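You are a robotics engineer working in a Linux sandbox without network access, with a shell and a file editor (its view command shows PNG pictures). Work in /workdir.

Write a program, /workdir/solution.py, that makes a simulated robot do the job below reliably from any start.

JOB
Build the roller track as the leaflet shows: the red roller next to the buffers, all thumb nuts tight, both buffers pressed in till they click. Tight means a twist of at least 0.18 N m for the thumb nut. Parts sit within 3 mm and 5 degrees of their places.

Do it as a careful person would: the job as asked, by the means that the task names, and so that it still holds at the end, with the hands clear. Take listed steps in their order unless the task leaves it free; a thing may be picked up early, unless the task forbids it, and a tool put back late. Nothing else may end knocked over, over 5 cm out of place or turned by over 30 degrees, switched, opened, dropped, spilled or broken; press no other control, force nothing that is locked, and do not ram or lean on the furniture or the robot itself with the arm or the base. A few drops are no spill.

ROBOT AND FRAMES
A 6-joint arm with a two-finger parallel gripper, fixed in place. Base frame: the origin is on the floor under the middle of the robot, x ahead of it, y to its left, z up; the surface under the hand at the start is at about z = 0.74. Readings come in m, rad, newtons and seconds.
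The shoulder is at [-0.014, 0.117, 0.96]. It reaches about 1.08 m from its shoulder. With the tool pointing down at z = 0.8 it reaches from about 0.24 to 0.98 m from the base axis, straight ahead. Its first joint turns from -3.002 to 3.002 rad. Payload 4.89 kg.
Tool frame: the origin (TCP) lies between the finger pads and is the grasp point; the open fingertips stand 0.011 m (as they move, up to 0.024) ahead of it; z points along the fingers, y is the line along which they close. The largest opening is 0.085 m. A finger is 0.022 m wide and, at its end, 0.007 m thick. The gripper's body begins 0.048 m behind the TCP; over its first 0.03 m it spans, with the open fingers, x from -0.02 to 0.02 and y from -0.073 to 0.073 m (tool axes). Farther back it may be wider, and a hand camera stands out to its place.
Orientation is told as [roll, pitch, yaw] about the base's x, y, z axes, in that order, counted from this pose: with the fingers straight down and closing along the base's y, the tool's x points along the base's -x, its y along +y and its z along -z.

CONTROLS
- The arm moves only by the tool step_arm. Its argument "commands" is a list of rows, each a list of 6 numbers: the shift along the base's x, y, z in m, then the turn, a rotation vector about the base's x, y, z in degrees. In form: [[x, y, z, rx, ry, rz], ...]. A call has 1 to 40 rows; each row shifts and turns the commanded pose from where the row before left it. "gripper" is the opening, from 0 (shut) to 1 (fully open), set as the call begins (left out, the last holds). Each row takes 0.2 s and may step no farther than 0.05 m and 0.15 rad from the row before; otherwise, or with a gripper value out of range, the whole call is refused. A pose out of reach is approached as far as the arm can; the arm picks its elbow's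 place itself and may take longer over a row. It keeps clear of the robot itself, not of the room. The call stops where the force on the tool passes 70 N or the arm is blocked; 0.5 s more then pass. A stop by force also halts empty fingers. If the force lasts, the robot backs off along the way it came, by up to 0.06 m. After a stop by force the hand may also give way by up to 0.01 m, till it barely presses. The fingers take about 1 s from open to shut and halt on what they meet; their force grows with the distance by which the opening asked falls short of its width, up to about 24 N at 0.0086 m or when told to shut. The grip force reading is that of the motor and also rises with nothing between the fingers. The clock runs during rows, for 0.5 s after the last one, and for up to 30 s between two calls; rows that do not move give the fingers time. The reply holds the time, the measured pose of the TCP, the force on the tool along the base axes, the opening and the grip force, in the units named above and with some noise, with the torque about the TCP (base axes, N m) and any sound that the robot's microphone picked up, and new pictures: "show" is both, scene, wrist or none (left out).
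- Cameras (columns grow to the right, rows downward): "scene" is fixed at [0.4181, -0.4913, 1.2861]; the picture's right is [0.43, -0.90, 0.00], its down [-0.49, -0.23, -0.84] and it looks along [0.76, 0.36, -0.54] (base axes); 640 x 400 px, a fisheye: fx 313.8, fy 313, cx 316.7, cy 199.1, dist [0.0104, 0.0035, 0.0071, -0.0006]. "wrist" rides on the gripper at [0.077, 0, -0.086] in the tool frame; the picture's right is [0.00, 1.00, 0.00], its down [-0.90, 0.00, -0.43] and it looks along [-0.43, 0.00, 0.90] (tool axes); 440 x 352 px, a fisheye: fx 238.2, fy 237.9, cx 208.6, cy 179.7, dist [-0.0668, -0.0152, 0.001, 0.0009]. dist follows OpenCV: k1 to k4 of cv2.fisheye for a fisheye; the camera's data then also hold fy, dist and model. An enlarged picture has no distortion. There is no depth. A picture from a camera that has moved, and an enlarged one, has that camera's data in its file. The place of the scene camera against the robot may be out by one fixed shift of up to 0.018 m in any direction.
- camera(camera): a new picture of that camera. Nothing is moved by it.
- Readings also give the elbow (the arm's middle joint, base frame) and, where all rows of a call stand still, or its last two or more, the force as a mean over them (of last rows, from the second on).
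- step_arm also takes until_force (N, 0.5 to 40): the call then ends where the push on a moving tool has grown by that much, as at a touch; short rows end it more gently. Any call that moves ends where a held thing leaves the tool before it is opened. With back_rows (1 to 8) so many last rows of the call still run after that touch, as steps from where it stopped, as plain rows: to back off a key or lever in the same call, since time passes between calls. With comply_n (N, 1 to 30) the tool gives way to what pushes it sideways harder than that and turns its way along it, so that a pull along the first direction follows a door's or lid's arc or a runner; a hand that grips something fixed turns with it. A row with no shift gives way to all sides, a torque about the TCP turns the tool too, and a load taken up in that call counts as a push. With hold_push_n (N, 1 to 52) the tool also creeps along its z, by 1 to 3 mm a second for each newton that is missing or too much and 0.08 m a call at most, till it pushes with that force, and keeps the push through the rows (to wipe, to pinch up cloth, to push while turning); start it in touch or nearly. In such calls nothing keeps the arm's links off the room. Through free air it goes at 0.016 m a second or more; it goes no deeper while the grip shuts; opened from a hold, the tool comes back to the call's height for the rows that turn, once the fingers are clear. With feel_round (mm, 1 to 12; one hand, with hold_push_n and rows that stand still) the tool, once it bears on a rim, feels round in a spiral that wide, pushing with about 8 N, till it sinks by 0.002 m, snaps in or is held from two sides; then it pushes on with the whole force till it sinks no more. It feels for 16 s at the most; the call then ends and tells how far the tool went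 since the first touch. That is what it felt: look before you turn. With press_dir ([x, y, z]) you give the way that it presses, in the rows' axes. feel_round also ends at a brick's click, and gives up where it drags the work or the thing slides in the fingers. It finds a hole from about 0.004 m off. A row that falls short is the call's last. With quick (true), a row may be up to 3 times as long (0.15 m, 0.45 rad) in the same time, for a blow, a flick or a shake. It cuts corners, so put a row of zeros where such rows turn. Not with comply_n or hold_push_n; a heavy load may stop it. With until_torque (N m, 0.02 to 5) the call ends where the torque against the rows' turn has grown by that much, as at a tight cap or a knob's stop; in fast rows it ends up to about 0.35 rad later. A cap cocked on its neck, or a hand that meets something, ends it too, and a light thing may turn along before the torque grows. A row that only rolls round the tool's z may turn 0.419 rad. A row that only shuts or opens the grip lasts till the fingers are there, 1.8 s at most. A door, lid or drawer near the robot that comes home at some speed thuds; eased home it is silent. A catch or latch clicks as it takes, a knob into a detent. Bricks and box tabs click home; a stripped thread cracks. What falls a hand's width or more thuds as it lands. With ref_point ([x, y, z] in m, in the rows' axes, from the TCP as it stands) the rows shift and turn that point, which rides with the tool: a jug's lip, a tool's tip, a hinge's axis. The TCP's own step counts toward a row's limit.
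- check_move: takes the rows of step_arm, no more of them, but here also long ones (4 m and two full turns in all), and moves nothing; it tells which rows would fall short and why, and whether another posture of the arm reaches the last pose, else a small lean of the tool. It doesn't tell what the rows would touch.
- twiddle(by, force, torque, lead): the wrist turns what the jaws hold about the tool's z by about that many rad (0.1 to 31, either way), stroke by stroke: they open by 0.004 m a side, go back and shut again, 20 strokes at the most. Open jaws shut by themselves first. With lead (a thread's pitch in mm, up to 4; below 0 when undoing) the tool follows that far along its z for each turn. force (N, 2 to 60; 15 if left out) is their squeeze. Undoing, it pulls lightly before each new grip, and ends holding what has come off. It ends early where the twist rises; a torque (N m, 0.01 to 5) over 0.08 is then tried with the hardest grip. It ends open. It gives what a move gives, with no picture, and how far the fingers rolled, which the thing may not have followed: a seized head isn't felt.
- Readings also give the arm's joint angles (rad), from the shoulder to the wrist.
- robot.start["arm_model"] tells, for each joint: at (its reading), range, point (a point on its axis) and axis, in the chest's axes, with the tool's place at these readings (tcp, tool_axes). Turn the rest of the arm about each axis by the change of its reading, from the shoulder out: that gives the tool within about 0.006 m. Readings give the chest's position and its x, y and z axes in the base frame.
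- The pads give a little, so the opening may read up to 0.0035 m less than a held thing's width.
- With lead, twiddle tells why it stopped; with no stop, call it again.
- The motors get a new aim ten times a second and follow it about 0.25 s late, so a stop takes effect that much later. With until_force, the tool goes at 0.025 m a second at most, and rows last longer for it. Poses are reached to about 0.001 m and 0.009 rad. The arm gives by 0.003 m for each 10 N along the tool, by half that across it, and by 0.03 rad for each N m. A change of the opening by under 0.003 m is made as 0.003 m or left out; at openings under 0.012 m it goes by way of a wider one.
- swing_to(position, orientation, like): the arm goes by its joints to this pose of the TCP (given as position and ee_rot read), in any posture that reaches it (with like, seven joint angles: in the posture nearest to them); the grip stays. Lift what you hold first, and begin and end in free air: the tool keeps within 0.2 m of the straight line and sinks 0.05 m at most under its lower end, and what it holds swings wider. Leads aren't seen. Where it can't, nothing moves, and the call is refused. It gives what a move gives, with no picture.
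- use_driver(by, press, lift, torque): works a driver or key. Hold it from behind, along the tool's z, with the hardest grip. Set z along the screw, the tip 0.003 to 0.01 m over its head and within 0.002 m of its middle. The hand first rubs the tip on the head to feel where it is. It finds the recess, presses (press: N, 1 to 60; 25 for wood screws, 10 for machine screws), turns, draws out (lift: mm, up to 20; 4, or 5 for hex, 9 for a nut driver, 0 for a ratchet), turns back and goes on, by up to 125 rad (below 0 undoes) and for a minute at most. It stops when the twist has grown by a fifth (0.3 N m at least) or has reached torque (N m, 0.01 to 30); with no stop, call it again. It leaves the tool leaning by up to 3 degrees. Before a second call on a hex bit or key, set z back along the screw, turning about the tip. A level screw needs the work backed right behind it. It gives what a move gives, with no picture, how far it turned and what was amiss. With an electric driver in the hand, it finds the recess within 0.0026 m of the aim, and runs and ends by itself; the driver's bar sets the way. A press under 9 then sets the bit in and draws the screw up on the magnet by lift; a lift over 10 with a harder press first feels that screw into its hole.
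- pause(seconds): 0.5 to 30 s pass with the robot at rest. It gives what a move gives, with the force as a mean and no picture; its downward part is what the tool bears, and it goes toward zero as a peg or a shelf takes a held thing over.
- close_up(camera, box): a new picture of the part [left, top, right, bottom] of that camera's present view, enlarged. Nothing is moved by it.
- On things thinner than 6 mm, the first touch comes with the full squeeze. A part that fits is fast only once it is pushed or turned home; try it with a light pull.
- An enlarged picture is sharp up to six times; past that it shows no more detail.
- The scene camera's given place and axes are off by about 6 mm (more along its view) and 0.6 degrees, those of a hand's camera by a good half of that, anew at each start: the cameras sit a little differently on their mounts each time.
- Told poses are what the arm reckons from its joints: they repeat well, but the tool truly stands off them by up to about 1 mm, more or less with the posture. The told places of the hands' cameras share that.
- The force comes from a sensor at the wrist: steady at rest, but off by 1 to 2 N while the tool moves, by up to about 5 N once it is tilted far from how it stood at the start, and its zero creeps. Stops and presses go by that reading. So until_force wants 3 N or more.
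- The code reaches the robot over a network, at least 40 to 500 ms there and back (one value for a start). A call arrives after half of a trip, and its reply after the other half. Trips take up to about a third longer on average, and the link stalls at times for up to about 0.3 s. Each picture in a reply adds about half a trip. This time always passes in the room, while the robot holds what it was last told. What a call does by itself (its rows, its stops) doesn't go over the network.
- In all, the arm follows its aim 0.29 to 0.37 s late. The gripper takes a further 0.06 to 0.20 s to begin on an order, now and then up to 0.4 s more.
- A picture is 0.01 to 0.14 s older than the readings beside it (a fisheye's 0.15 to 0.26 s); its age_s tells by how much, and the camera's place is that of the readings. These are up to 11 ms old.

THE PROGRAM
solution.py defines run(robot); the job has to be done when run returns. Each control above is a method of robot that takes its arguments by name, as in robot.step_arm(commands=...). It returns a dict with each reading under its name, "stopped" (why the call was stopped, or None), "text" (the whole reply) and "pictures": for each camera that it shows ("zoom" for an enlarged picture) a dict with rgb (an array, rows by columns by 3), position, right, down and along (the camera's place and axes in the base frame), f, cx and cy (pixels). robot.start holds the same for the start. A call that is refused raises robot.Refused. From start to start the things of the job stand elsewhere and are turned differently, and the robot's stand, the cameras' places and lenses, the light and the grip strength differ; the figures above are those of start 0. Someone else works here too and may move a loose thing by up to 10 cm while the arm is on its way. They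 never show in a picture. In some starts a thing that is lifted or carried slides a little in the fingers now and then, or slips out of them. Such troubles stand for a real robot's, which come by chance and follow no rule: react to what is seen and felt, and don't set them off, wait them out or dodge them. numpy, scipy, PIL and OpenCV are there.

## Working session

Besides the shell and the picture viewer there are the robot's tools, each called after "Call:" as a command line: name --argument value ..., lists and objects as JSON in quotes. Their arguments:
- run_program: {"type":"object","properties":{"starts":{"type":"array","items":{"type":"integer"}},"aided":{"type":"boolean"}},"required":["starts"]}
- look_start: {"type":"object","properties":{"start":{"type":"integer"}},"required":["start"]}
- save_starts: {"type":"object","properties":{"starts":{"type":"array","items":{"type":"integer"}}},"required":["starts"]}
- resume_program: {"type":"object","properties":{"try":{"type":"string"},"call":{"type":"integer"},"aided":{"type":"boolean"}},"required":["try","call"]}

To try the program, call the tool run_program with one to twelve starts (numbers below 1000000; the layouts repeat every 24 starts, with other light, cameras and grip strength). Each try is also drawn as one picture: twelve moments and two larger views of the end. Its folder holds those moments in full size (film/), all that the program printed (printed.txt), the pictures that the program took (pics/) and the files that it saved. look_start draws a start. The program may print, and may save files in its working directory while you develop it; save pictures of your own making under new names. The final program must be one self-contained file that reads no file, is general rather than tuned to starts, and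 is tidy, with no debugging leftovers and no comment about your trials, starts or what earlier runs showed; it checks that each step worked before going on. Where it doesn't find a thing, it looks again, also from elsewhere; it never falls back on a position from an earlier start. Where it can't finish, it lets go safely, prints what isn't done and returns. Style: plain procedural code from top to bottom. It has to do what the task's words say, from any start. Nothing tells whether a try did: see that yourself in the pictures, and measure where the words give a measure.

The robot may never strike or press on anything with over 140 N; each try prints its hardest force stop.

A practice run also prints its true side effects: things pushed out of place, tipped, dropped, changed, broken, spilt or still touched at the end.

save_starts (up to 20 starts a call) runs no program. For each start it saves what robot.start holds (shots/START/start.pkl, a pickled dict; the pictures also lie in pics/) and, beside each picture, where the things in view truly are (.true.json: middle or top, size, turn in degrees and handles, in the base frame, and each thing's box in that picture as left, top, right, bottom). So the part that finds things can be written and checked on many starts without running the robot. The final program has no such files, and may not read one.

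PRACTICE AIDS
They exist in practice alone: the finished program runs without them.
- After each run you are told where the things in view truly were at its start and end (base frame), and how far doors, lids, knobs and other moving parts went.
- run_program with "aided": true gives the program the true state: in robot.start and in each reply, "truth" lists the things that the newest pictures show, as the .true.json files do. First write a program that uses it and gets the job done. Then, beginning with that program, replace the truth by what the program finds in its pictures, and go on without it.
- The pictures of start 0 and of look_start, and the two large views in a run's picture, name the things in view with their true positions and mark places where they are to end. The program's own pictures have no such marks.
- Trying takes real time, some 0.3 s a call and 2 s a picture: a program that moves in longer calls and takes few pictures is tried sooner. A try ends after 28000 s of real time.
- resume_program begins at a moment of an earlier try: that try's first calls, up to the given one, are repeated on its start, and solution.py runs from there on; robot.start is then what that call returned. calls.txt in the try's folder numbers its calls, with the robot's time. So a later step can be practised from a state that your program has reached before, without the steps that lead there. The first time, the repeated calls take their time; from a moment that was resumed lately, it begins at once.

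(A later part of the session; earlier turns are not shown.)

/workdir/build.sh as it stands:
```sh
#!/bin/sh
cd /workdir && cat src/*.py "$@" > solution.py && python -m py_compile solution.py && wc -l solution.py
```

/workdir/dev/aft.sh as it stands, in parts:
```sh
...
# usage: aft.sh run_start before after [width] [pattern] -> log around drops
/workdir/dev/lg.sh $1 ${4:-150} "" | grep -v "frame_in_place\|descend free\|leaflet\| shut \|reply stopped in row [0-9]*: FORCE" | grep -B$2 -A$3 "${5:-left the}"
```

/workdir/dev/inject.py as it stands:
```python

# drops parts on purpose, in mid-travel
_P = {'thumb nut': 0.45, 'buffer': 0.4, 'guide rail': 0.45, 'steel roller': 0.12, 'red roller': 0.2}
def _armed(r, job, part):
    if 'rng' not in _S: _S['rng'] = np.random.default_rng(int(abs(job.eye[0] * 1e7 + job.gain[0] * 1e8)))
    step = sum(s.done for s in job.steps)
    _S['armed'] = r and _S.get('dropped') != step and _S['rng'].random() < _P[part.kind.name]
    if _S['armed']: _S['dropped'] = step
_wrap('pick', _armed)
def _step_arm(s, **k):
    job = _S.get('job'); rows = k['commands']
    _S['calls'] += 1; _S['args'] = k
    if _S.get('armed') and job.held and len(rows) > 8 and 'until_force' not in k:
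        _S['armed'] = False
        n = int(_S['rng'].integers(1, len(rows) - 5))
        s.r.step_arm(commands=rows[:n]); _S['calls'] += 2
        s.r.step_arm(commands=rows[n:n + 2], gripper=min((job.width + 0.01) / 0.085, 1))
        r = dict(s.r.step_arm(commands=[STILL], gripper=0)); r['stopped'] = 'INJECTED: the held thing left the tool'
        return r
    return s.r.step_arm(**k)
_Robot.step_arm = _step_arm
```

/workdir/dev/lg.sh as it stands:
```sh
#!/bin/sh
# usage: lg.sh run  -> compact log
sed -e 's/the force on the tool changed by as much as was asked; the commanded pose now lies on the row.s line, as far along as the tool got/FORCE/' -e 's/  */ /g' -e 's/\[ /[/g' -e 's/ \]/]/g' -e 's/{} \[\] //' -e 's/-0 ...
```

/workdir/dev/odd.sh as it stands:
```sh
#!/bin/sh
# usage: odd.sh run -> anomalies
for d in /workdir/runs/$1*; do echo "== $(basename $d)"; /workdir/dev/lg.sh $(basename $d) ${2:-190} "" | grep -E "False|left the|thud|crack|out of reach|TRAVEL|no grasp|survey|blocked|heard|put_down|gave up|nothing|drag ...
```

```bash
cd /workdir; dev/odd.sh 036 125 | grep -v "put_down None\|TRAVEL SHORT\| [0-9][0-9]\.[0-9] c[0-9]* survey" | sed -e 's/; the commanded pose is now the measured one//' -e 's/reply stopped in row [0-9]*: //' -e 's/it sank and bears again.*/FELT/' | cut -c1-105; python dev/stats.py 036 | tail -18 | cut -c1-130
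```

```text
== 036_start72
 532.1 c237 FELT
1198.8 c410 FELT
== 036_start73
== 036_start74
 271.2 c120 the held thing left the tool [0.6162, -0.3638
 271.2 c120 lower_home False
 756.4 c343 pick thumb nut False 0.04
1831.4 c557 FELT
1959.9 c610 FELT
== 036_start75
1851.7 c596 the held thing left the tool [0.5131, 0.4929,
1851.7 c596 pick buffer False 0.0
1904.9 c617 FELT
== 036_start76
 106.1 c43 pick steel roller False 0.0451
 147.7 c65 reply {'out of reach, approached as far as the arm can': 'row 3 (row 3: joint 3 at its end (1 
 641.0 c305 FELT
1092.9 c440 FELT
1892.8 c593 FELT
== 036_start77
== 036_start78
1764.0 c483 pick buffer False 0.052
1862.9 c525 FELT
1990.2 c577 FELT
== 036_start79
 573.3 c265 pick guide rail False 0.0319
== 036_start80
== 036_start81
 442.9 c201 pick steel roller False 0.0448
 735.7 c340 FELT
 802.3 c372 FELT
1618.9 c539 FELT
== 036_start82
 545.4 c249 FELT
 724.7 c332 SLID thumb nut 1.6
 724.7 c332 lower_home False
1499.7 c487 pick thumb nut False 0.0401
1537.1 c507 SLID thumb nut 2.3
1537.1 c507 lower_home False
== 036_start83
 123.5 c54 the held thing left the tool [0.4949, 0.4603, 
 123.5 c54 pick steel roller False 0.0
 517.7 c262 the held thing left the tool [0.7587, 0.3189,
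 517.7 c262 lower_home False
 634.0 c317 FELT
1708.0 c549 the held thing left the tool [1.0641, 0.3037,
1708.0 c549 pick buffer False 0.0316
calibrate       assembly      n= 24 med 0.82 low 0.61(76:1) 0.62(76:2) 0.66(81:1) 0.67(81:2) 0.68(77:2) [4.9  4.5  0.84 0.   0.   
frame_in_place  assembly      n=170 med 0.86 low 0.54(81:80) 0.58(79:71) 0.60(80:76) 0.69(77:12) 0.69(81:88) [1.26 2.47 0.   0.   
look_at_frame   assembly      n=205 med 0.81 low 0.51(76:90) 0.51(76:91) 0.52(75:61) 0.52(75:62) 0.52(77:86) [ 5.73 12.07  8.92  0
measure_load    buffer        n= 24 med 0.75 low 0.23(81:81) 0.39(74:76) 0.43(81:89) 0.44(75:76) 0.54(77:77) [3.53 1.03 0.   0.   
measure_load    guide rail    n= 24 med 0.94 low 0.90(81:46) 0.91(79:45) 0.92(79:40) 0.93(81:51) 0.93(82:43) [0.85 0.6  0.   0.   
measure_load    red roller    n= 12 med 0.88 low 0.80(81:41) 0.83(75:33) 0.84(72:33) 0.84(74:35) 0.85(80:31) [0.96 0.59 0.   0.   
measure_load    steel roller  n= 60 med 0.82 low 0.67(80:6) 0.67(83:28) 0.69(73:6) 0.71(74:30) 0.73(80:26) [0.84 0.93 0.   0.   0.
measure_load    thumb nut     n= 50 med 0.95 low 0.68(76:62) 0.77(77:69) 0.78(80:49) 0.81(74:57) 0.81(78:66) [2.3  0.76 0.   0.   
pick            buffer        n= 52 med 0.92 low 0.00(78:69) 0.75(80:73) 0.84(80:80) 0.85(76:77) 0.85(82:85) [1.16 1.06 0.75 0.   
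pick            guide rail    n= 31 med 0.76 low 0.73(75:36) 0.73(75:43) 0.73(82:39) 0.74(78:34) 0.74(80:34) [0.96 0.84 1.04 1.16 
pick            red roller    n= 12 med 0.88 low 0.85(74:33) 0.86(76:39) 0.87(73:33) 0.87(81:39) 0.88(77:31) [0.83 0.7  0.   0.   
pick            steel roller  n= 79 med 0.88 low 0.18(81:25) 0.27(76:4) 0.79(81:34) 0.79(82:4) 0.80(79:24) [3.   1.06 0.11 0.   0.
pick            thumb nut     n= 59 med 0.97 low 0.00(74:48) 0.69(73:63) 0.91(83:58) 0.93(75:64) 0.95(75:52) [0.95 0.82 0.   0.   
width steel roller 29.2 30.0
width red roller 29.2 29.7
width guide rail 17.9 19.2
width thumb nut 24.7 25.7
width buffer 18.0 53.199999999999996
```

```bash
cd /workdir && dev/lg.sh 036_start83 170 "" | grep -B8 -A16 "c549 reply" | grep -v FORCE | sed -e 's/; the commanded pose is now the measured one//' | cut -c1-150; echo; dev/lg.sh 036_start76 200 "" | grep -B5 -A3 "c65 reply" | cut -c1-200
```

```text
1676.0 c534 check_seat True
1676.0 c534 STEP buffer True
1680.3 c536 search buffer 1 0.97@1.070,0.313
1683.8 c540 fit 74 identify buffer share 0.90 up 0 at [1069.98 312.8 750.]
1683.8 c540 grasp cost 2.95 crowd 0.00 open 72 final False tilt 45 r 1.057 spare 0.014 [-6. 2.14 14.47 -11.77 11.77 89.44]
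1697.0 c544 fit 75 pick buffer share 0.91 moved [-0.64 -0.37 0.2 0 0 -0.] at [1070.39 312.27 750.36]
1704.0 c547 descend free off [0.68 0.11 -0.52] [0.06 0.32 0.06]
1706.1 c548 shut 0.0527
1708.0 c549 reply stopped in row 8: the held thing left the tool [1.0641, 0.3037, 0.8116] [-0.2, 2.5, 4.2] 0.0316
1708.0 c549 pick buffer False 0.0316
1714.7 c551 search buffer 1 0.97@1.063,0.300
1718.0 c555 fit 76 identify buffer share 0.90 up 0 at [1062.42 301.06 750.]
1718.0 c555 grasp cost 2.95 crowd 0.00 open 72 final False tilt 45 r 1.047 spare 0.024 [-6. 2.14 14.47 -11.77 11.77 89.44]
1729.1 c558 fit 77 pick buffer share 0.90 moved [-0.69 -0.35 0.3 0 0 -0.] at [1062.83 300.49 750.43]
1736.1 c561 descend free off [-0.33 0.3 -0.3] [0.19 -0.02 -0.02]
1738.2 c562 shut 0.0527
1740.5 c563 pick buffer True 0.0527
1740.5 c563 carry 54 over 0
1760.0 c568 descend TOUCH off [0.25 -0.07 7.63] [0.05 0.41 -0.17]
1763.4 c570 put_down None
1767.8 c572 search buffer 1 0.88@0.660,-0.042
1772.8 c576 fit 78 identify buffer share 0.85 up 0 at [661.1 -41.49 750.]
1772.8 c576 grasp cost 0.00 crowd 0.00 open 34 final True tilt 60 r 0.603 spare 0.168 [21.64 0 13.65 0 60. 0.]
1781.7 c579 fit 79 pick buffer share 0.92 moved [0.24 0.25 0 0. 0 -0.09] at [661. -41.16 750.]

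 130.1 c57 descend free off [-0.36 0.39 -0.51] [-0.13 -0.07 0.02]
 131.6 c58 shut 0.0295
 134.0 c59 pick steel roller True 0.0295
 145.2 c63 reply stopped in row 3: FORCE [0.8156, 0.1086, 0.7689] [0.0, 1.9, -0.3] 0.0295
 145.2 c63 descend TOUCH off [0.09 0.61 5.49] [0.22 -0.24 0.09]
 147.7 c65 reply {'out of reach, approached as far as the arm can': 'row 3 (row 3: joint 3 at its end (1 is at the shoulder); short by 0.007 m and 0.0 rad)'} [] [0.8221, 0.105, 0.8] [-0.1, 1.2, 0.4] 0
 147.7 c65 put_down None
 150.8 c67 search steel roller 1 0.89@0.810,0.110
 155.1 c71 fit 7 identify steel roller share 0.92 up 0 at [810.16 108.85 755.]
```

```bash
cd /workdir && ./build.sh dev/hook.py dev/inject.py
```

```text
1381 solution.py
```

Call:
run_program --starts '[28,29,31,33,34,35,37,40]' --aided true

```text
start 28: the program ran to its end; ended at 2208 s after 799 calls; force stops 0; side effects: none; picture: runs/037_start28/film.png
truly, at the start (base frame, m): track frame middle [0.657, -0.162, 0.775], turned -179.0 degrees; steel roller middle [0.708, 0.342, 0.766], turned -95.0 degrees; steel roller middle [0.718, 0.119, 0.755], turned 162.0 degrees; steel roller middle [0.747, -0.304, 0.766], turned -93.0 degrees; steel roller middle [0.745, -0.364, 0.766], turned -93.0 degrees; steel roller middle [0.742, -0.424, 0.766], turned -93.0 degrees; red roller middle [0.703, 0.282, 0.766], turned -95.0 degrees; guide rail middle [0.885, -0.187, 0.748], turned -86.0 degrees; guide rail middle [0.958, -0.186, 0.748], turned -87.0 degrees; thumb nut middle [0.793, -0.005, 0.748], turned -155.0 degrees; thumb nut middle [0.908, 0.199, 0.748], turned -142.0 degrees; thumb nut middle [0.881, 0.268, 0.748], turned -64.0 degrees; rubber buffer middle [0.988, -0.382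, 0.75], turned 66.0 degrees; rubber buffer middle [0.949, -0.499, 0.75], turned 89.0 degrees; roller cradle middle [0.745, -0.364, 0.755], turned -93.0 degrees
truly, at the end (base frame, m): track frame middle [0.657, -0.161, 0.775], turned -179.0 degrees; steel roller middle [0.732, -0.16, 0.776], turned -179.0 degrees; steel roller middle [0.782, -0.159, 0.776], turned 1.0 degrees; steel roller middle [0.682, -0.16, 0.776], turned 1.0 degrees; steel roller middle [0.632, -0.161, 0.776], turned 1.0 degrees; steel roller middle [0.582, -0.163, 0.776], turned 1.0 degrees; red roller middle [0.533, -0.163, 0.776], turned -179.0 degrees; guide rail middle [0.656, -0.079, 0.792], turned 1.0 degrees; guide rail middle [0.659, -0.241, 0.792], turned 1.0 degrees; thumb nut middle [0.756, -0.078, 0.808], turned 160.0 degrees; thumb nut middle [0.556, -0.082, 0.808], turned 162.0 degrees; thumb nut middle [0.759, -0.24, 0.808], turned -84.0 degrees; thumb nut middle [0.559, -0.244, 0.808], turned 3.0 degrees; rubber buffer middle [0.494, -0.128, 0.782], turned -50.0 degrees; rubber buffer middle [0.495, -0.2, 0.782], turned 44.0 degrees; roller cradle middle [0.745, -0.364, 0.755], turned -93.0 degrees
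truly, parts that move: paper lid turns from 0 (shut) to 100 (open) degrees: -0 at the start, -0 to -0 on the way, -0 at the end
The roller track is built.

start 29: the program ran to its end; ended at 2578 s after 905 calls; force stops 0; side effects: none; picture: runs/037_start29/film.png
truly, at the start (base frame, m): track frame middle [0.525, -0.165, 0.775], turned 141.0 degrees; steel roller middle [0.616, 0.278, 0.766], turned -85.0 degrees; steel roller middle [0.611, 0.117, 0.759], turned -40.0 degrees; steel roller middle [0.526, -0.393, 0.766], turned -95.0 degrees; steel roller middle [0.52, -0.453, 0.766], turned -95.0 degrees; steel roller middle [0.64, -0.606, 0.755], turned -98.0 degrees; red roller middle [0.622, 0.219, 0.766], turned -85.0 degrees; guide rail middle [0.759, -0.214, 0.748], turned -89.0 degrees; guide rail middle [0.8, -0.239, 0.748], turned -90.0 degrees; thumb nut middle [0.755, 0.158, 0.748], turned 6.0 degrees; thumb nut middle [0.821, 0.161, 0.748], turned -130.0 degrees; thumb nut middle [0.795, 0.282, 0.748], turned -177.0 degrees; thumb nut middle [0.585, 0.376, 0.748], turned -151.0 degrees; rubber buffer middle [0.692, -0.433, 0.75], turned -83.0 degrees; rubber buffer middle [0.864, -0.377, 0.75], turned -148.0 degrees; roller cradle middle [0.52, -0.453, 0.755], turned -95.0 degrees
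truly, at the end (base frame, m): track frame middle [0.525, -0.164, 0.775], turned 141.0 degrees; steel roller middle [0.545, -0.179, 0.776], turned -39.0 degrees; steel roller middle [0.624, -0.241, 0.776], turned 141.0 degrees; steel roller middle [0.585, -0.21, 0.776], turned -38.0 degrees; steel roller middle [0.506, -0.148, 0.776], turned -38.0 degrees; steel roller middle [0.468, -0.117, 0.776], turned -39.0 degrees; red roller middle [0.428, -0.085, 0.776], turned -39.0 degrees; guide rail middle [0.475, -0.226, 0.792], turned 141.0 degrees; guide rail middle [0.576, -0.1, 0.792], turned -39.0 degrees; thumb nut middle [0.498, -0.038, 0.808], turned 21.0 degrees; thumb nut middle [0.553, -0.29, 0.808], turned 147.0 degrees; thumb nut middle [0.397, -0.165, 0.808], turned 70.0 degrees; thumb nut middle [0.654, -0.163, 0.808], turned 97.0 degrees; rubber buffer middle [0.376, -0.091, 0.782], turned 40.0 degrees; rubber buffer middle [0.421, -0.034, 0.782], turned 93.0 degrees; roller cradle middle [0.52, -0.452, 0.755], turned -96.0 degrees
truly, parts that move: label remover bottle trigger turns from 0 (shut) to 20 (open) degrees: -0 at the start, -0 to -0 on the way, -0 at the end; paper lid turns from 0 (shut) to 100 (open) degrees: -0 at the start, -0 to -0 on the way, -0 at the end
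The roller track is built.

start 31: the program ran to its end; ended at 2437 s after 786 calls; force stops 0; side effects: none; picture: runs/037_start31/film.png
truly, at the start (base frame, m): track frame middle [0.594, -0.246, 0.775], turned -58.0 degrees; steel roller middle [0.662, 0.227, 0.766], turned -96.0 degrees; steel roller middle [0.649, 0.108, 0.766], turned -96.0 degrees; steel roller middle [0.608, -0.538, 0.766], turned -91.0 degrees; steel roller middle [0.607, -0.598, 0.766], turned -91.0 degrees; steel roller middle [0.676, -0.703, 0.755], turned 84.0 degrees; red roller middle [0.655, 0.167, 0.766], turned -96.0 degrees; guide rail middle [0.798, -0.307, 0.748], turned -87.0 degrees; guide rail middle [0.859, -0.199, 0.748], turned -84.0 degrees; thumb nut middle [0.809, 0.013, 0.748], turned 7.0 degrees; thumb nut middle [0.826, 0.137, 0.748], turned 129.0 degrees; thumb nut middle [0.669, 0.298, 0.748], turned 162.0 degrees; thumb nut middle [0.832, 0.268, 0.748], turned -13.0 degrees; rubber buffer middle [0.92, -0.472, 0.75], turned -15.0 degrees; rubber buffer middle [0.912, -0.55, 0.75], turned -120.0 degrees; roller cradle middle [0.607, -0.598, 0.755], turned -91.0 degrees
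truly, at the end (base frame, m): track frame middle [0.594, -0.245, 0.775], turned -58.0 degrees; steel roller middle [0.555, -0.182, 0.776], turned -58.0 degrees; steel roller middle [0.528, -0.139, 0.776], turned 122.0 degrees; steel roller middle [0.58, -0.224, 0.776], turned 122.0 degrees; steel roller middle [0.608, -0.266, 0.776], turned -58.0 degrees; steel roller middle [0.634, -0.309, 0.776], turned 122.0 degrees; red roller middle [0.66, -0.351, 0.776], turned -58.0 degrees; guide rail middle [0.525, -0.289, 0.792], turned -58.0 degrees; guide rail middle [0.663, -0.202, 0.792], turned -58.0 degrees; thumb nut middle [0.716, -0.287, 0.808], turned 96.0 degrees; thumb nut middle [0.578, -0.373, 0.808], turned 59.0 degrees; thumb nut middle [0.473, -0.203, 0.808], turned 75.0 degrees; thumb nut middle [0.61, -0.118, 0.808], turned -81.0 degrees; rubber buffer middle [0.65, -0.402, 0.782], turned -174.0 degrees; rubber buffer middle [0.711, -0.364, 0.782], turned -37.0 degrees; buffer block middle [0.801, -0.54, 0.747], turned -90.0 degrees
The roller track is built.

start 33: the program ran to its end; ended at 2604 s after 926 calls; force stops 0; side effects: none; picture: runs/037_start33/film.png
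truly, at the start (base frame, m): track frame middle [0.571, -0.243, 0.775], turned -43.0 degrees; steel roller middle [0.609, 0.285, 0.766], turned -109.0 degrees; steel roller middle [0.59, 0.076, 0.755], turned 21.0 degrees; steel roller middle [0.555, -0.482, 0.766], turned -93.0 degrees; steel roller middle [0.551, -0.542, 0.766], turned -93.0 degrees; steel roller middle [0.548, -0.602, 0.766], turned -93.0 degrees; red roller middle [0.59, 0.228, 0.766], turned -109.0 degrees; guide rail middle [0.811, -0.249, 0.748], turned -91.0 degrees; guide rail middle [0.85, -0.239, 0.748], turned -90.0 degrees; thumb nut middle [0.732, 0.052, 0.748], turned 128.0 degrees; thumb nut middle [0.782, 0.236, 0.748], turned -9.0 degrees; thumb nut middle [0.925, 0.207, 0.748], turned -69.0 degrees; thumb nut middle [0.845, 0.296, 0.748], turned 81.0 degrees; rubber buffer middle [0.909, -0.458, 0.75], turned 124.0 degrees; rubber buffer middle [0.855, -0.508, 0.75], turned 94.0 degrees; roller cradle middle [0.551, -0.542, 0.755], turned -93.0 degrees
truly, at the end (base frame, m): track frame middle [0.57, -0.244, 0.775], turned -43.0 degrees; steel roller middle [0.515, -0.193, 0.776], turned -43.0 degrees; steel roller middle [0.478, -0.159, 0.776], turned 137.0 degrees; steel roller middle [0.552, -0.227, 0.776], turned 137.0 degrees; steel roller middle [0.587, -0.262, 0.776], turned 137.0 degrees; steel roller middle [0.626, -0.295, 0.776], turned -43.0 degrees; red roller middle [0.661, -0.33, 0.776], turned 137.0 degrees; guide rail middle [0.515, -0.304, 0.792], turned 137.0 degrees; guide rail middle [0.625, -0.184, 0.792], turned 137.0 degrees; thumb nut middle [0.442, -0.235, 0.808], turned 54.0 degrees; thumb nut middle [0.699, -0.252, 0.808], turned 137.0 degrees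; thumb nut middle [0.552, -0.116, 0.808], turned -69.0 degrees; thumb nut middle [0.588, -0.371, 0.808], turned -7.0 degrees; rubber buffer middle [0.665, -0.381, 0.782], turned 92.0 degrees; rubber buffer middle [0.714, -0.328, 0.782], turned 78.0 degrees; buffer block middle [0.801, -0.49, 0.747], turned -90.0 degrees
truly, parts that move: paper lid turns from 0 (shut) to 100 (open) degrees: -0 at the start, -0 to -0 on the way, -0 at the end
The roller track is built.

start 34: the program ran to its end; ended at 2517 s after 951 calls; force stops 0; side effects: none; picture: runs/037_start34/film.png
truly, at the start (base frame, m): track frame middle [0.671, -0.035, 0.775], turned 85.0 degrees; steel roller middle [0.712, 0.375, 0.766], turned -109.0 degrees; steel roller middle [0.674, 0.261, 0.766], turned -109.0 degrees; steel roller middle [0.59, -0.358, 0.758], turned 171.0 degrees; steel roller middle [0.558, -0.484, 0.766], turned -114.0 degrees; steel roller middle [0.533, -0.538, 0.766], turned -114.0 degrees; red roller middle [0.693, 0.318, 0.766], turned -109.0 degrees; guide rail middle [0.856, -0.197, 0.748], turned -86.0 degrees; guide rail middle [0.918, -0.158, 0.748], turned -90.0 degrees; thumb nut middle [0.873, 0.06, 0.748], turned -54.0 degrees; thumb nut middle [0.98, 0.242, 0.748], turned -85.0 degrees; thumb nut middle [0.877, 0.158, 0.748], turned -177.0 degrees; thumb nut middle [0.832, 0.368, 0.748], turned 110.0 degrees; rubber buffer middle [0.733, -0.381, 0.75], turned -161.0 degrees; rubber buffer middle [0.964, -0.36, 0.75], turned 24.0 degrees; roller cradle middle [0.558, -0.484, 0.755], turned -114.0 degrees
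truly, at the end (base frame, m): track frame middle [0.671, -0.035, 0.775], turned 86.0 degrees; steel roller middle [0.673, -0.01, 0.776], turned -94.0 degrees; steel roller middle [0.666, -0.11, 0.776], turned -94.0 degrees; steel roller middle [0.662, -0.16, 0.776], turned -94.0 degrees; steel roller middle [0.668, -0.06, 0.776], turned 86.0 degrees; steel roller middle [0.677, 0.039, 0.776], turned -94.0 degrees; red roller middle [0.681, 0.09, 0.776], turned -95.0 degrees; guide rail middle [0.752, -0.042, 0.792], turned -94.0 degrees; guide rail middle [0.589, -0.03, 0.792], turned -95.0 degrees; thumb nut middle [0.744, -0.141, 0.808], turned -98.0 degrees; thumb nut middle [0.598, 0.071, 0.808], turned -106.0 degrees; thumb nut middle [0.76, 0.058, 0.808], turned -159.0 degrees; thumb nut middle [0.583, -0.128, 0.808], turned 39.0 degrees; rubber buffer middle [0.72, 0.124, 0.782], turned 16.0 degrees; rubber buffer middle [0.648, 0.13, 0.782], turned -113.0 degrees; roller cradle middle [0.692, 0.318, 0.755], turned -109.0 degrees
truly, parts that move: paper lid turns from 0 (shut) to 100 (open) degrees: -0 at the start, -0 to -0 on the way, -0 at the end
The roller track is built.

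start 35: the program ran to its end; ended at 1939 s after 652 calls; force stops 0; side effects: none; picture: runs/037_start35/film.png
truly, at the start (base frame, m): track frame middle [0.549, 0.228, 0.775], turned 37.0 degrees; steel roller middle [0.377, 0.583, 0.755], turned -29.0 degrees; steel roller middle [0.497, 0.461, 0.766], turned -35.0 degrees; steel roller middle [0.739, 0.027, 0.758], turned 55.0 degrees; steel roller middle [0.86, -0.012, 0.766], turned -26.0 degrees; steel roller middle [0.914, -0.039, 0.766], turned -26.0 degrees; red roller middle [0.447, 0.495, 0.766], turned -35.0 degrees; guide rail middle [0.773, 0.354, 0.748], turned -41.0 degrees; guide rail middle [0.796, 0.407, 0.748], turned -44.0 degrees; thumb nut middle [0.583, 0.542, 0.748], turned -60.0 degrees; thumb nut middle [0.536, 0.709, 0.748], turned 112.0 degrees; thumb nut middle [0.321, 0.655, 0.748], turned 37.0 degrees; thumb nut middle [0.412, 0.77, 0.748], turned 1.0 degrees; rubber buffer middle [0.962, 0.358, 0.75], turned 60.0 degrees; rubber buffer middle [1.072, 0.308, 0.75], turned 109.0 degrees; roller cradle middle [0.447, 0.495, 0.755], turned -35.0 degrees
truly, at the end (base frame, m): track frame middle [0.549, 0.228, 0.775], turned 37.0 degrees; steel roller middle [0.489, 0.182, 0.776], turned -143.0 degrees; steel roller middle [0.45, 0.152, 0.776], turned -143.0 degrees; steel roller middle [0.53, 0.212, 0.776], turned 37.0 degrees; steel roller middle [0.569, 0.244, 0.776], turned 37.0 degrees; steel roller middle [0.609, 0.274, 0.776], turned 37.0 degrees; red roller middle [0.649, 0.302, 0.776], turned -143.0 degrees; guide rail middle [0.599, 0.163, 0.792], turned 37.0 degrees; guide rail middle [0.5, 0.292, 0.792], turned -143.0 degrees;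 thumb nut middle [0.678, 0.223, 0.808], turned -113.0 degrees; thumb nut middle [0.58, 0.353, 0.808], turned 56.0 degrees; thumb nut middle [0.518, 0.103, 0.808], turned -57.0 degrees; thumb nut middle [0.421, 0.232, 0.808], turned -66.0 degrees; rubber buffer middle [0.701, 0.297, 0.782], turned 172.0 degrees; rubber buffer middle [0.657, 0.354, 0.782], turned -98.0 degrees; leaflet middle [0.804, 0.581, 0.873], turned -44.0 degrees
truly, parts that move: paper lid turns from 0 (shut) to 100 (open) degrees: -0 at the start, -0 to -0 on the way, -0 at the end; barcode scanner trigger turns from 0 (shut) to 12 (open) degrees: -0 at the start, -0 to -0 on the way, -0 at the end; label remover bottle trigger turns from 0 (shut) to 20 (open) degrees: -0 at the start, -0 to -0 on the way, -0 at the end
The roller track is built.

start 37: the program ran to its end; ended at 2261 s after 720 calls; force stops 0; side effects: none; picture: runs/037_start37/film.png
truly, at the start (base frame, m): track frame middle [0.675, -0.125, 0.775], turned 126.0 degrees; steel roller middle [0.695, 0.277, 0.766], turned -119.0 degrees; steel roller middle [0.637, 0.172, 0.766], turned -119.0 degrees; steel roller middle [0.581, -0.422, 0.759], turned -96.0 degrees; steel roller middle [0.696, -0.477, 0.766], turned -59.0 degrees; steel roller middle [0.727, -0.528, 0.766], turned -59.0 degrees; red roller middle [0.666, 0.224, 0.766], turned -119.0 degrees; guide rail middle [0.901, -0.213, 0.748], turned -92.0 degrees; guide rail middle [0.948, -0.205, 0.748], turned -89.0 degrees; thumb nut middle [0.897, 0.171, 0.748], turned 108.0 degrees; thumb nut middle [0.972, 0.183, 0.748], turned -125.0 degrees; rubber buffer middle [0.851, -0.411, 0.75], turned 99.0 degrees; rubber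 buffer middle [0.955, -0.529, 0.772], turned 13.0 degrees; roller cradle middle [0.666, 0.224, 0.755], turned -119.0 degrees
truly, at the end (base frame, m): track frame middle [0.674, -0.125, 0.775], turned 126.0 degrees; steel roller middle [0.69, -0.144, 0.776], turned -54.0 degrees; steel roller middle [0.747, -0.227, 0.776], turned 126.0 degrees; steel roller middle [0.719, -0.186, 0.776], turned -54.0 degrees; steel roller middle [0.66, -0.105, 0.776], turned 126.0 degrees; steel roller middle [0.63, -0.064, 0.776], turned -54.0 degrees; red roller middle [0.601, -0.024, 0.776], turned 126.0 degrees; guide rail middle [0.74, -0.078, 0.792], turned 126.0 degrees; guide rail middle [0.608, -0.173, 0.792], turned -54.0 degrees; thumb nut middle [0.798, -0.159, 0.808], turned 56.0 degrees; thumb nut middle [0.667, -0.254, 0.808], turned 179.0 degrees; thumb nut middle [0.681, 0.003, 0.808], turned -161.0 degrees; thumb nut middle [0.55, -0.092, 0.808], turned 103.0 degrees; rubber buffer middle [0.608, 0.028, 0.782], turned 141.0 degrees; rubber buffer middle [0.55, -0.015, 0.782], turned -32.0 degrees; roller cradle middle [0.666, 0.224, 0.755], turned -119.0 degrees
truly, parts that move: paper lid turns from 0 (shut) to 100 (open) degrees: -0 at the start, -0 to -0 on the way, -0 at the end; label remover bottle trigger turns from 0 (shut) to 20 (open) degrees: -0 at the start, -0 to -0 on the way, -0 at the end
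The roller track is built.

start 40: the program ran to its end; ended at 1863 s after 647 calls; force stops 0; side effects: none; picture: runs/037_start40/film.png
truly, at the start (base frame, m): track frame middle [0.558, -0.089, 0.775], turned 131.0 degrees; steel roller middle [0.559, 0.295, 0.766], turned -101.0 degrees; steel roller middle [0.537, 0.177, 0.766], turned -101.0 degrees; steel roller middle [0.668, -0.425, 0.758], turned 176.0 degrees; steel roller middle [0.64, -0.555, 0.766], turned -83.0 degrees; steel roller middle [0.638, -0.64, 0.761], turned 128.0 degrees; red roller middle [0.548, 0.236, 0.766], turned -101.0 degrees; guide rail middle [0.775, -0.144, 0.748], turned -87.0 degrees; guide rail middle [0.849, -0.253, 0.748], turned -88.0 degrees; thumb nut middle [0.792, 0.17, 0.748], turned -40.0 degrees; thumb nut middle [0.734, 0.274, 0.748], turned -160.0 degrees; thumb nut middle [0.72, 0.155, 0.748], turned -166.0 degrees; thumb nut middle [0.681, 0.326, 0.748], turned -178.0 degrees; rubber buffer middle [0.97, -0.407, 0.75], turned -53.0 degrees; rubber buffer middle [0.948, -0.537, 0.75], turned 143.0 degrees
truly, at the end (base frame, m): track frame middle [0.558, -0.089, 0.775], turned 131.0 degrees; steel roller middle [0.608, -0.146, 0.776], turned 131.0 degrees; steel roller middle [0.641, -0.183, 0.776], turned -49.0 degrees; steel roller middle [0.574, -0.109, 0.776], turned 131.0 degrees; steel roller middle [0.542, -0.071, 0.776], turned -49.0 degrees; steel roller middle [0.509, -0.033, 0.776], turned 131.0 degrees; red roller middle [0.476, 0.005, 0.776], turned 131.0 degrees; guide rail middle [0.619, -0.035, 0.792], turned -48.0 degrees; guide rail middle [0.498, -0.143, 0.792], turned -49.0 degrees; thumb nut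 middle [0.792, 0.17, 0.748], turned -40.0 degrees; thumb nut middle [0.672, -0.239, 0.75], turned 107.0 degrees; thumb nut middle [0.685, -0.111, 0.808], turned 156.0 degrees; thumb nut middle [0.553, 0.039, 0.808], turned 108.0 degrees; rubber buffer middle [0.97, -0.407, 0.75], turned -53.0 degrees; buffer block middle [0.801, -0.49, 0.747], turned -90.0 degrees; leaflet middle [0.99, -0.111, 0.873], turned -88.0 degrees
truly, parts that move: paper lid turns from 0 (shut) to 100 (open) degrees: -0 at the start, -0 to -0 on the way, -0 at the end
Not fitted: thumb nut, thumb nut, buffer, buffer
```

```bash
cd /workdir && grep -c "left the" runs/037_*/log.txt | cut -d/ -f2,3 | tr '\n' ' '; grep -l "blocked\|leant" runs/037_*/log.txt; dev/lg.sh 037_start40 140 "" | tac | sed '/STEP thumb nut True/q' | tac | grep -v "FORCE\|carry\|frame_in" | sed -e 's/; the commanded pose is now the measured one//' | head -75
```

```text
037_start28/log.txt:6 037_start29/log.txt:6 037_start31/log.txt:7 037_start33/log.txt:7 037_start34/log.txt:8 037_start35/log.txt:4 037_start37/log.txt:4 037_start40/log.txt:4 1503.2 c492 STEP thumb nut True
1506.9 c494 search thumb nut 1 0.81@0.792,0.170 0.76@0.735,0.275 0.69@0.800,0.383
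1512.2 c498 fit 68 identify thumb nut share 0.96 up 0 at [733.99 274.81 748.]
1512.2 c498 grasp cost 0.00 crowd 0.00 open 40 final True tilt 0 r 0.728 spare 0.199 [0. 0 19.48 0 0. 0.]
1519.7 c501 fit 69 pick thumb nut share 0.98 moved [-0.08 -0.03 0 0. 0 0.] at [733.92 274.76 748.]
1528.7 c504 descend free off [-0.12 -0.66 -0.68] [0.52 0.11 -0.18]
1530.6 c505 shut 0.0256
1533.3 c506 pick thumb nut True 0.0256
1542.2 c509 reply INJECTED: the held thing left the tool [0.5684, -0.3267, 0.8897] [0.3, 0.1, -1.3] 0.0
1542.2 c509 TRAVEL SHORT [4.6 -108.54 7.41]
1542.2 c509 lower_home False
1544.6 c511 search thumb nut 1 0.73@0.675,-0.240
1548.0 c513 search thumb nut 1 0.71@0.675,-0.240 0.56@0.703,-0.082 0.41@0.715,-0.132 0.39@0.598,-0.240 0.35@0.557,-0.200 0.35@0.620,-0.070 0
1553.4 c517 fit 70 identify thumb nut share 0.81 leaning up 36 at [672.48 -239.7 750.83]
1553.4 c517 grasp cost 1.97 crowd 9.15 open 40 final False tilt 12 r 0.658 spare 0.227 [-7.53 0 20.83 0 -28. 0.]
1564.3 c520 fit 71 pick thumb nut share 0.79 moved [-0.05 0.18 0.04 0.26 0.15 -0.] at [672.55 -239.52 750.86]
1567.9 c521 descend TOUCH off [-0.33 -0.33 17.26] [-0.1 0.07 0.05]
1571.8 c523 pick thumb nut False 0.04
1574.5 c525 search thumb nut 1 0.72@0.675,-0.240 0.60@0.703,-0.085 0.38@0.715,-0.135 0.37@0.598,-0.242 0.34@0.560,-0.200 0.32@0.660,-0.070 0
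1579.9 c529 fit 72 identify thumb nut share 0.81 leaning up 36 at [672.56 -239.76 750.03]
1579.9 c529 grasp cost 1.97 crowd 9.16 open 40 final False tilt 12 r 0.658 spare 0.228 [-7.53 0 20.83 0 -28. 0.]
1589.9 c532 fit 73 pick thumb nut share 0.81 moved [-0.34 0.16 0.37 0.22 0.15 -0.] at [672.61 -239.51 750.49]
1593.6 c533 descend TOUCH off [-0.06 -0.18 17.72] [-0.23 0.05 0.09]
1597.5 c535 pick thumb nut False 0.04
1600.1 c537 search thumb nut 1 0.75@0.675,-0.240 0.59@0.703,-0.085 0.42@0.715,-0.135 0.34@0.620,-0.072 0.34@0.660,-0.070 0.33@0.600,-0.242 0
1605.6 c541 fit 74 identify thumb nut share 0.82 leaning up 36 at [672.44 -239.41 751.62]
1605.6 c541 grasp cost 2.53 crowd 9.21 open 33 final False tilt 10 r 0.658 spare 0.274 [-10.36 0 20.17 0 -38. 0.]
1616.0 c544 fit 75 pick thumb nut share 0.76 moved [0.2 0.19 -0.25 0.52 0.16 -0.] at [672.52 -239.31 751.28]
1619.7 c545 descend TOUCH off [0.26 0.23 17.96] [0.43 -0.08 -0.15]
1623.6 c547 pick thumb nut False 0.0328
1626.2 c549 search thumb nut 1 0.77@0.675,-0.240 0.67@0.703,-0.085 0.37@0.715,-0.135 0.34@0.560,-0.200 0.31@0.598,-0.242
1631.7 c553 fit 76 identify thumb nut share 0.80 leaning up 36 at [672.26 -239.19 751.49]
1631.7 c553 grasp cost 0.00 crowd 12.50 open 40 final True tilt 36 r 0.657 spare 0.097 [0. 0 19.48 0 0. 0.]
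1643.4 c556 fit 77 pick thumb nut share 0.81 moved [0.22 0.09 -0.09 0.21 0.03 -0.] at [672.4 -239.14 751.29]
1647.1 c557 descend TOUCH off [0.42 -0.73 17.69] [0.04 -0.03 0.07]
1651.0 c559 pick thumb nut False 0.04
1654.2 c561 search thumb nut 1 0.74@0.675,-0.240 0.61@0.703,-0.085 0.36@0.715,-0.135 0.36@0.560,-0.200 0.35@0.598,-0.242 0.33@0.527,-0.155 0
1659.7 c565 fit 78 identify thumb nut share 0.82 leaning up 36 at [672.61 -239.61 750.66]
1659.7 c565 grasp cost 1.75 crowd 12.50 open 40 final False tilt 21 r 0.658 spare 0.165 [-3.76 0 20.51 0 -15. 0.]
1671.2 c568 fit 79 pick thumb nut share 0.81 moved [-0.46 0.22 0.29 0.19 0.46 -0.] at [672.47 -239.34 751.16]
1676.9 c570 descend TOUCH off [0.46 -0.96 15.14] [-0.25 -0.09 0.13]
1680.8 c572 pick thumb nut False 0.04
1683.6 c574 search thumb nut 1 0.76@0.675,-0.240 0.62@0.703,-0.085 0.40@0.715,-0.135 0.36@0.598,-0.240 0.34@0.527,-0.155 0.34@0.560,-0.200 0
1689.1 c578 fit 80 identify thumb nut share 0.82 leaning up 36 at [672.66 -239.61 750.55]
1689.1 c578 grasp cost 1.75 crowd 12.50 open 40 final False tilt 21 r 0.658 spare 0.140 [3.76 0 20.51 0 15. 0.]
1702.7 c581 fit 81 pick thumb nut share 0.71 moved [0.29 0 0.32 -0.27 0.7 -0.] at [672.62 -239.59 750.98]
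1706.5 c582 descend TOUCH off [0.23 -0.37 15.61] [-0.03 -0.26 0.06]
1710.3 c584 pick thumb nut False 0.04
1715.9 c586 search thumb nut 1 0.72@0.675,-0.240 0.59@0.693,-0.092 0.35@0.708,-0.140 0.35@0.552,-0.205 0.34@0.517,-0.165 0.33@0.580,-0.107 0
1722.2 c590 fit 82 identify thumb nut share 0.88 leaning up 36 at [672.42 -239.3 750.85]
1722.2 c590 grasp cost 0.00 crowd 12.50 open 40 final True tilt 36 r 0.657 spare 0.089 [0. 0 19.48 0 0. 0.]
1737.7 c593 fit 83 pick thumb nut share 0.75 moved [0.18 0.21 0.13 0.66 -0.53 -0.] at [672.3 -239.48 751.06]
1741.3 c594 descend TOUCH off [-0.01 -0.56 18.17] [0.25 -0.09 0.24]
1745.2 c596 pick thumb nut False 0.04
1751.5 c598 search thumb nut 1 0.77@0.675,-0.240 0.63@0.693,-0.095 0.33@0.708,-0.140 0.31@0.552,-0.205 0.31@0.517,-0.165 0.31@0.615,-0.077
1757.7 c602 fit 84 identify thumb nut share 0.88 leaning up 36 at [672.61 -239.63 749.97]
1757.7 c602 grasp cost 1.97 crowd 12.51 open 40 final False tilt 8 r 0.658 spare 0.229 [-7.53 0 20.83 0 -28. 0.]
1767.5 c605 fit 85 pick thumb nut share 0.88 moved [-0.19 0.08 0.25 -0.05 -0.02 0.] at [672.62 -239.55 750.27]
1773.2 c607 descend TOUCH off [-0.42 -0.26 14.83] [-0.18 0.11 -0.12]
1777.1 c609 pick thumb nut False 0.04
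1779.7 c611 search thumb nut 1 0.75@0.675,-0.240 0.52@0.703,-0.082 0.46@0.715,-0.135 0.38@0.598,-0.240 0.38@0.562,-0.197 0.37@0.620,-0.070 0
1785.1 c615 fit 86 identify thumb nut share 0.82 leaning up 36 at [672.48 -239.57 750.8]
1785.1 c615 grasp cost 1.75 crowd 12.66 open 40 final False tilt 22 r 0.658 spare 0.161 [-3.76 0 20.51 0 -15. 0.]
1797.9 c618 fit 87 pick thumb nut share 0.80 moved [-0.68 0.53 0.63 0.54 0.41 0.] at [672.31 -239.15 751.77]
1803.5 c620 descend TOUCH off [0.95 -0.39 13.1] [-0.07 0.04 0.19]
1807.3 c622 pick thumb nut False 0.04
1810.1 c624 search thumb nut 1 0.77@0.675,-0.240 0.60@0.705,-0.077 0.38@0.718,-0.130 0.35@0.660,-0.065 0.33@0.525,-0.155 0.30@0.578,-0.217
1815.4 c628 fit 88 identify thumb nut share 0.85 leaning up 36 at [672.47 -239.43 751.24]
1815.4 c628 grasp cost 2.53 crowd 9.21 open 33 final False tilt 10 r 0.658 spare 0.276 [-10.36 0 20.17 0 -38. 0.]
1825.0 c631 fit 89 pick thumb nut share 0.77 moved [0.29 0.12 -0.28 0.04 0.05 -0.] at [672.56 -239.42 750.82]
1828.6 c632 descend TOUCH off [0.1 0.09 18.51] [0.01 -0.17 0.12]
1832.5 c634 pick thumb nut False 0.0328
1835.1 c636 search thumb nut 1 0.72@0.675,-0.240 0.61@0.703,-0.085 0.41@0.715,-0.135 0.37@0.560,-0.200 0.33@0.598,-0.242 0.33@0.527,-0.155 0
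1840.6 c640 fit 90 identify thumb nut share 0.81 leaning up 36 at [672.66 -239.59 751.02]
1840.6 c640 grasp cost 1.75 crowd 12.59 open 40 final False tilt 51 r 0.658 spare 0.031 [3.76 0 20.51 0 15. 0.]
```

```bash
cd /workdir && ls && wc -l src/*.py && cat build.sh && cat src/a_core.py
```

```text
__pycache__
build.sh
dev
m.png
m2.png
pics
runs
shots
solution.py
src
start0
truths.py
  142 src/a_core.py
  122 src/b_shapes.py
  290 src/c_vision.py
  331 src/d_plan.py
  390 src/e_job.py
 1275 total
#!/bin/sh
cd /workdir && cat src/*.py "$@" > solution.py && python -m py_compile solution.py && wc -l solution.py
"""Builds the roller track: steel rollers, red roller, guide rails, thumb nuts, buffers.

Everything is found with the wrist camera. Poses are 4 x 4 matrices in the base frame, lengths are in metres.
"""
from types import SimpleNamespace

import cv2
import numpy as np
from scipy.spatial.transform import Rotation

# The arm and the hand.
LEVEL, FINGERS_DOWN = np.eye(4), np.diag([-1.0, 1.0, -1.0])
ARM_LENGTH, WRIST_SIDE, WRIST_STEP, HAND_LENGTH = 0.816, 0.134, 0.1, 0.242
ROLL_LIMIT = 3.03
FULL_OPENING = 0.085
STILL = [0.0] * 6

# The map of the bench.
CELL = 0.0025
MAP_CORNER = np.array([-0.15, -1.15])
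MAP_SHAPE = (580, 920)
LEVELS = np.array([0, 8, 17, 25, 32, 46, 53, 62, 78, 100, 125, 150, 175, 200, 225, 250, 275, 300]) / 1000

# Colours as ranges of log(red / green), log(blue / green) and brightness, where the mat's brightness is 1.
MAT_COLOUR = np.array([0.75, 1.0, 0.79])
COLOURS = {
    'mat': [(-0.42, -0.19), (-0.38, -0.13), (0.42, 9)],
    'grey': [(-0.15, 0.12), (-0.25, 0.14), (0.55, 9)],
    'black': [(-0.19, 0.3), (-9, 0.3), (-1, 0.63)],
    'wood': [(0.12, 0.5), (-0.8, -0.22), (0.15, 9)],
    'yellow': [(-0.05, 0.4), (-9, -0.72), (0.3, 9)],
    'brass': [(-0.08, 0.5), (-9, -0.24), (0.2, 9)],
    'orange': [(0.45, 1.05), (-9, -0.58), (0.35, 9)],
    'red': [(0.65, 9), (-0.52, 0.05), (0.3, 9)],
    'blue': [(-9, -0.15), (0.12, 9), (0.2, 9)],
}


# ---------------------------------------------------------------- geometry

def pose(shift=(0, 0, 0), turn=(0, 0, 0)):
    """A pose from a position and a rotation vector or matrix."""
    m = np.eye(4)
    m[:3, :3] = Rotation.from_rotvec(turn).as_matrix() if np.ndim(turn) == 1 else turn
    m[:3, 3] = shift
    return m


def inverse(m):
    return np.linalg.inv(m)


def apply(m, points):
    return np.asarray(points) @ m[:3, :3].T + m[:3, 3]


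def unit(v):
    return v / np.maximum(np.linalg.norm(v, axis=-1, keepdims=True), 1e-12)


def about(axis, angle):
    """A turn about the x, y or z axis."""
    return pose(turn=angle * np.eye(3)['xyz'.index(axis)])


def raised(m, height):
    return pose((0, 0, height)) @ m


def hand_pose(position, yaw, tilt=0.0):
    """The tool with its fingers down, then tilted towards the direction yaw; the camera is on the side behind."""
    return pose(position) @ about('z', yaw) @ about('y', -tilt) @ pose(turn=FINGERS_DOWN)


def polar(job, point):
    """Bearing and distance of a point from the arm's first axis."""
    x, y = point[:2] - job.shoulder[:2]
    return np.arctan2(y, x), np.hypot(x, y)


def from_polar(job, bearing, radius, z):
    return np.array([job.shoulder[0] + radius * np.cos(bearing), job.shoulder[1] + radius * np.sin(bearing), z])


def posture(job, tool):
    """The arm at a tool pose: its pan and wrist angles, the places of its wrist joints, and the reach to spare."""
    centre = apply(tool, [0, 0, -HAND_LENGTH])
    bearing, radius = polar(job, centre)
    pan = bearing - np.arcsin(min(WRIST_SIDE / radius, 1.0))
    wrist = Rotation.from_matrix(about('z', -pan)[:3, :3] @ tool[:3, :3] @ FINGERS_DOWN).as_euler('YXZ')
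    joints = apply(pose(centre) @ about('z', pan) @ about('y', wrist[0]),
                   [[0, 0, 0], [-WRIST_STEP, 0, 0], [-WRIST_STEP, -WRIST_SIDE, 0]])
    span = np.linalg.norm(joints[2] - job.shoulder)
    spare = min(ARM_LENGTH - span, span - 0.2, ROLL_LIMIT - abs(wrist[2]), 1.25 - abs(wrist[1]), 1.25 - wrist[0])
    return SimpleNamespace(angles=np.r_[pan, wrist], joints=joints, spare=spare)


def sweep(job, first, last):
    """Tool poses from first to last, round the arm's first axis, with the wrist turning within its limits."""
    ends = [np.r_[polar(job, m[:3, 3]), m[2, 3], posture(job, m).angles] for m in (first, last)]
    change = np.abs(ends[1] - ends[0])
    count = int(max(np.linalg.norm(last[:3, 3] - first[:3, 3]) / 0.04, change[3:].sum() / 0.14)) + 1
    poses = []
    for bearing, radius, z, pan, *wrist in np.linspace(*ends, count + 1)[1:]:
        turn = about('z', pan)[:3, :3] @ Rotation.from_euler('YXZ', wrist).as_matrix() @ FINGERS_DOWN
        poses.append(pose(from_polar(job, bearing, radius, z), turn))
    return poses


# ---------------------------------------------------------------- moving

def note(job, reply):
    """Keeps the readings of a reply. If the fingers have lost their part, it will be looked for under them."""
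    job.tool = pose(reply['position'], Rotation.from_euler('xyz', reply['ee_rot']).as_matrix() @ FINGERS_DOWN)
    job.width = reply['grip_width']
    if job.held and job.width < job.held.width - 0.005:
        job.leads[job.held.kind.name].insert(0, np.r_[job.tool[:2, 3], job.table + job.held.kind.height])
        job.held = None
    return reply


def move(job, poses, step=0.045, **options):
    """Takes the tool through the poses. Returns whether it got to the last."""
    rows, aim = [], job.tool
    for target in poses:
        shift = target[:3, 3] - aim[:3, 3]
        turn = Rotation.from_matrix(target[:3, :3] @ aim[:3, :3].T).as_rotvec()
        count = int(max(np.linalg.norm(shift) / step, np.linalg.norm(turn) / 0.145)) + 1
        rows += np.diff(np.round(np.linspace(0, np.r_[shift, np.degrees(turn)], count + 1), 4), axis=0).tolist()
        aim = target
    rows += [STILL] * 3
    for first in range(0, len(rows), 40):
        reply = note(job, job.robot.step_arm(commands=np.round(rows[first:first + 40], 4).tolist(), **options))
        if reply['stopped']:
            return False
    return np.linalg.norm((job.tool - aim)[:3, 3]) < 0.004


def set_opening(job, width):
    note(job, job.robot.step_arm(commands=[STILL], gripper=float(np.clip(width / FULL_OPENING, 0, 1))))
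```

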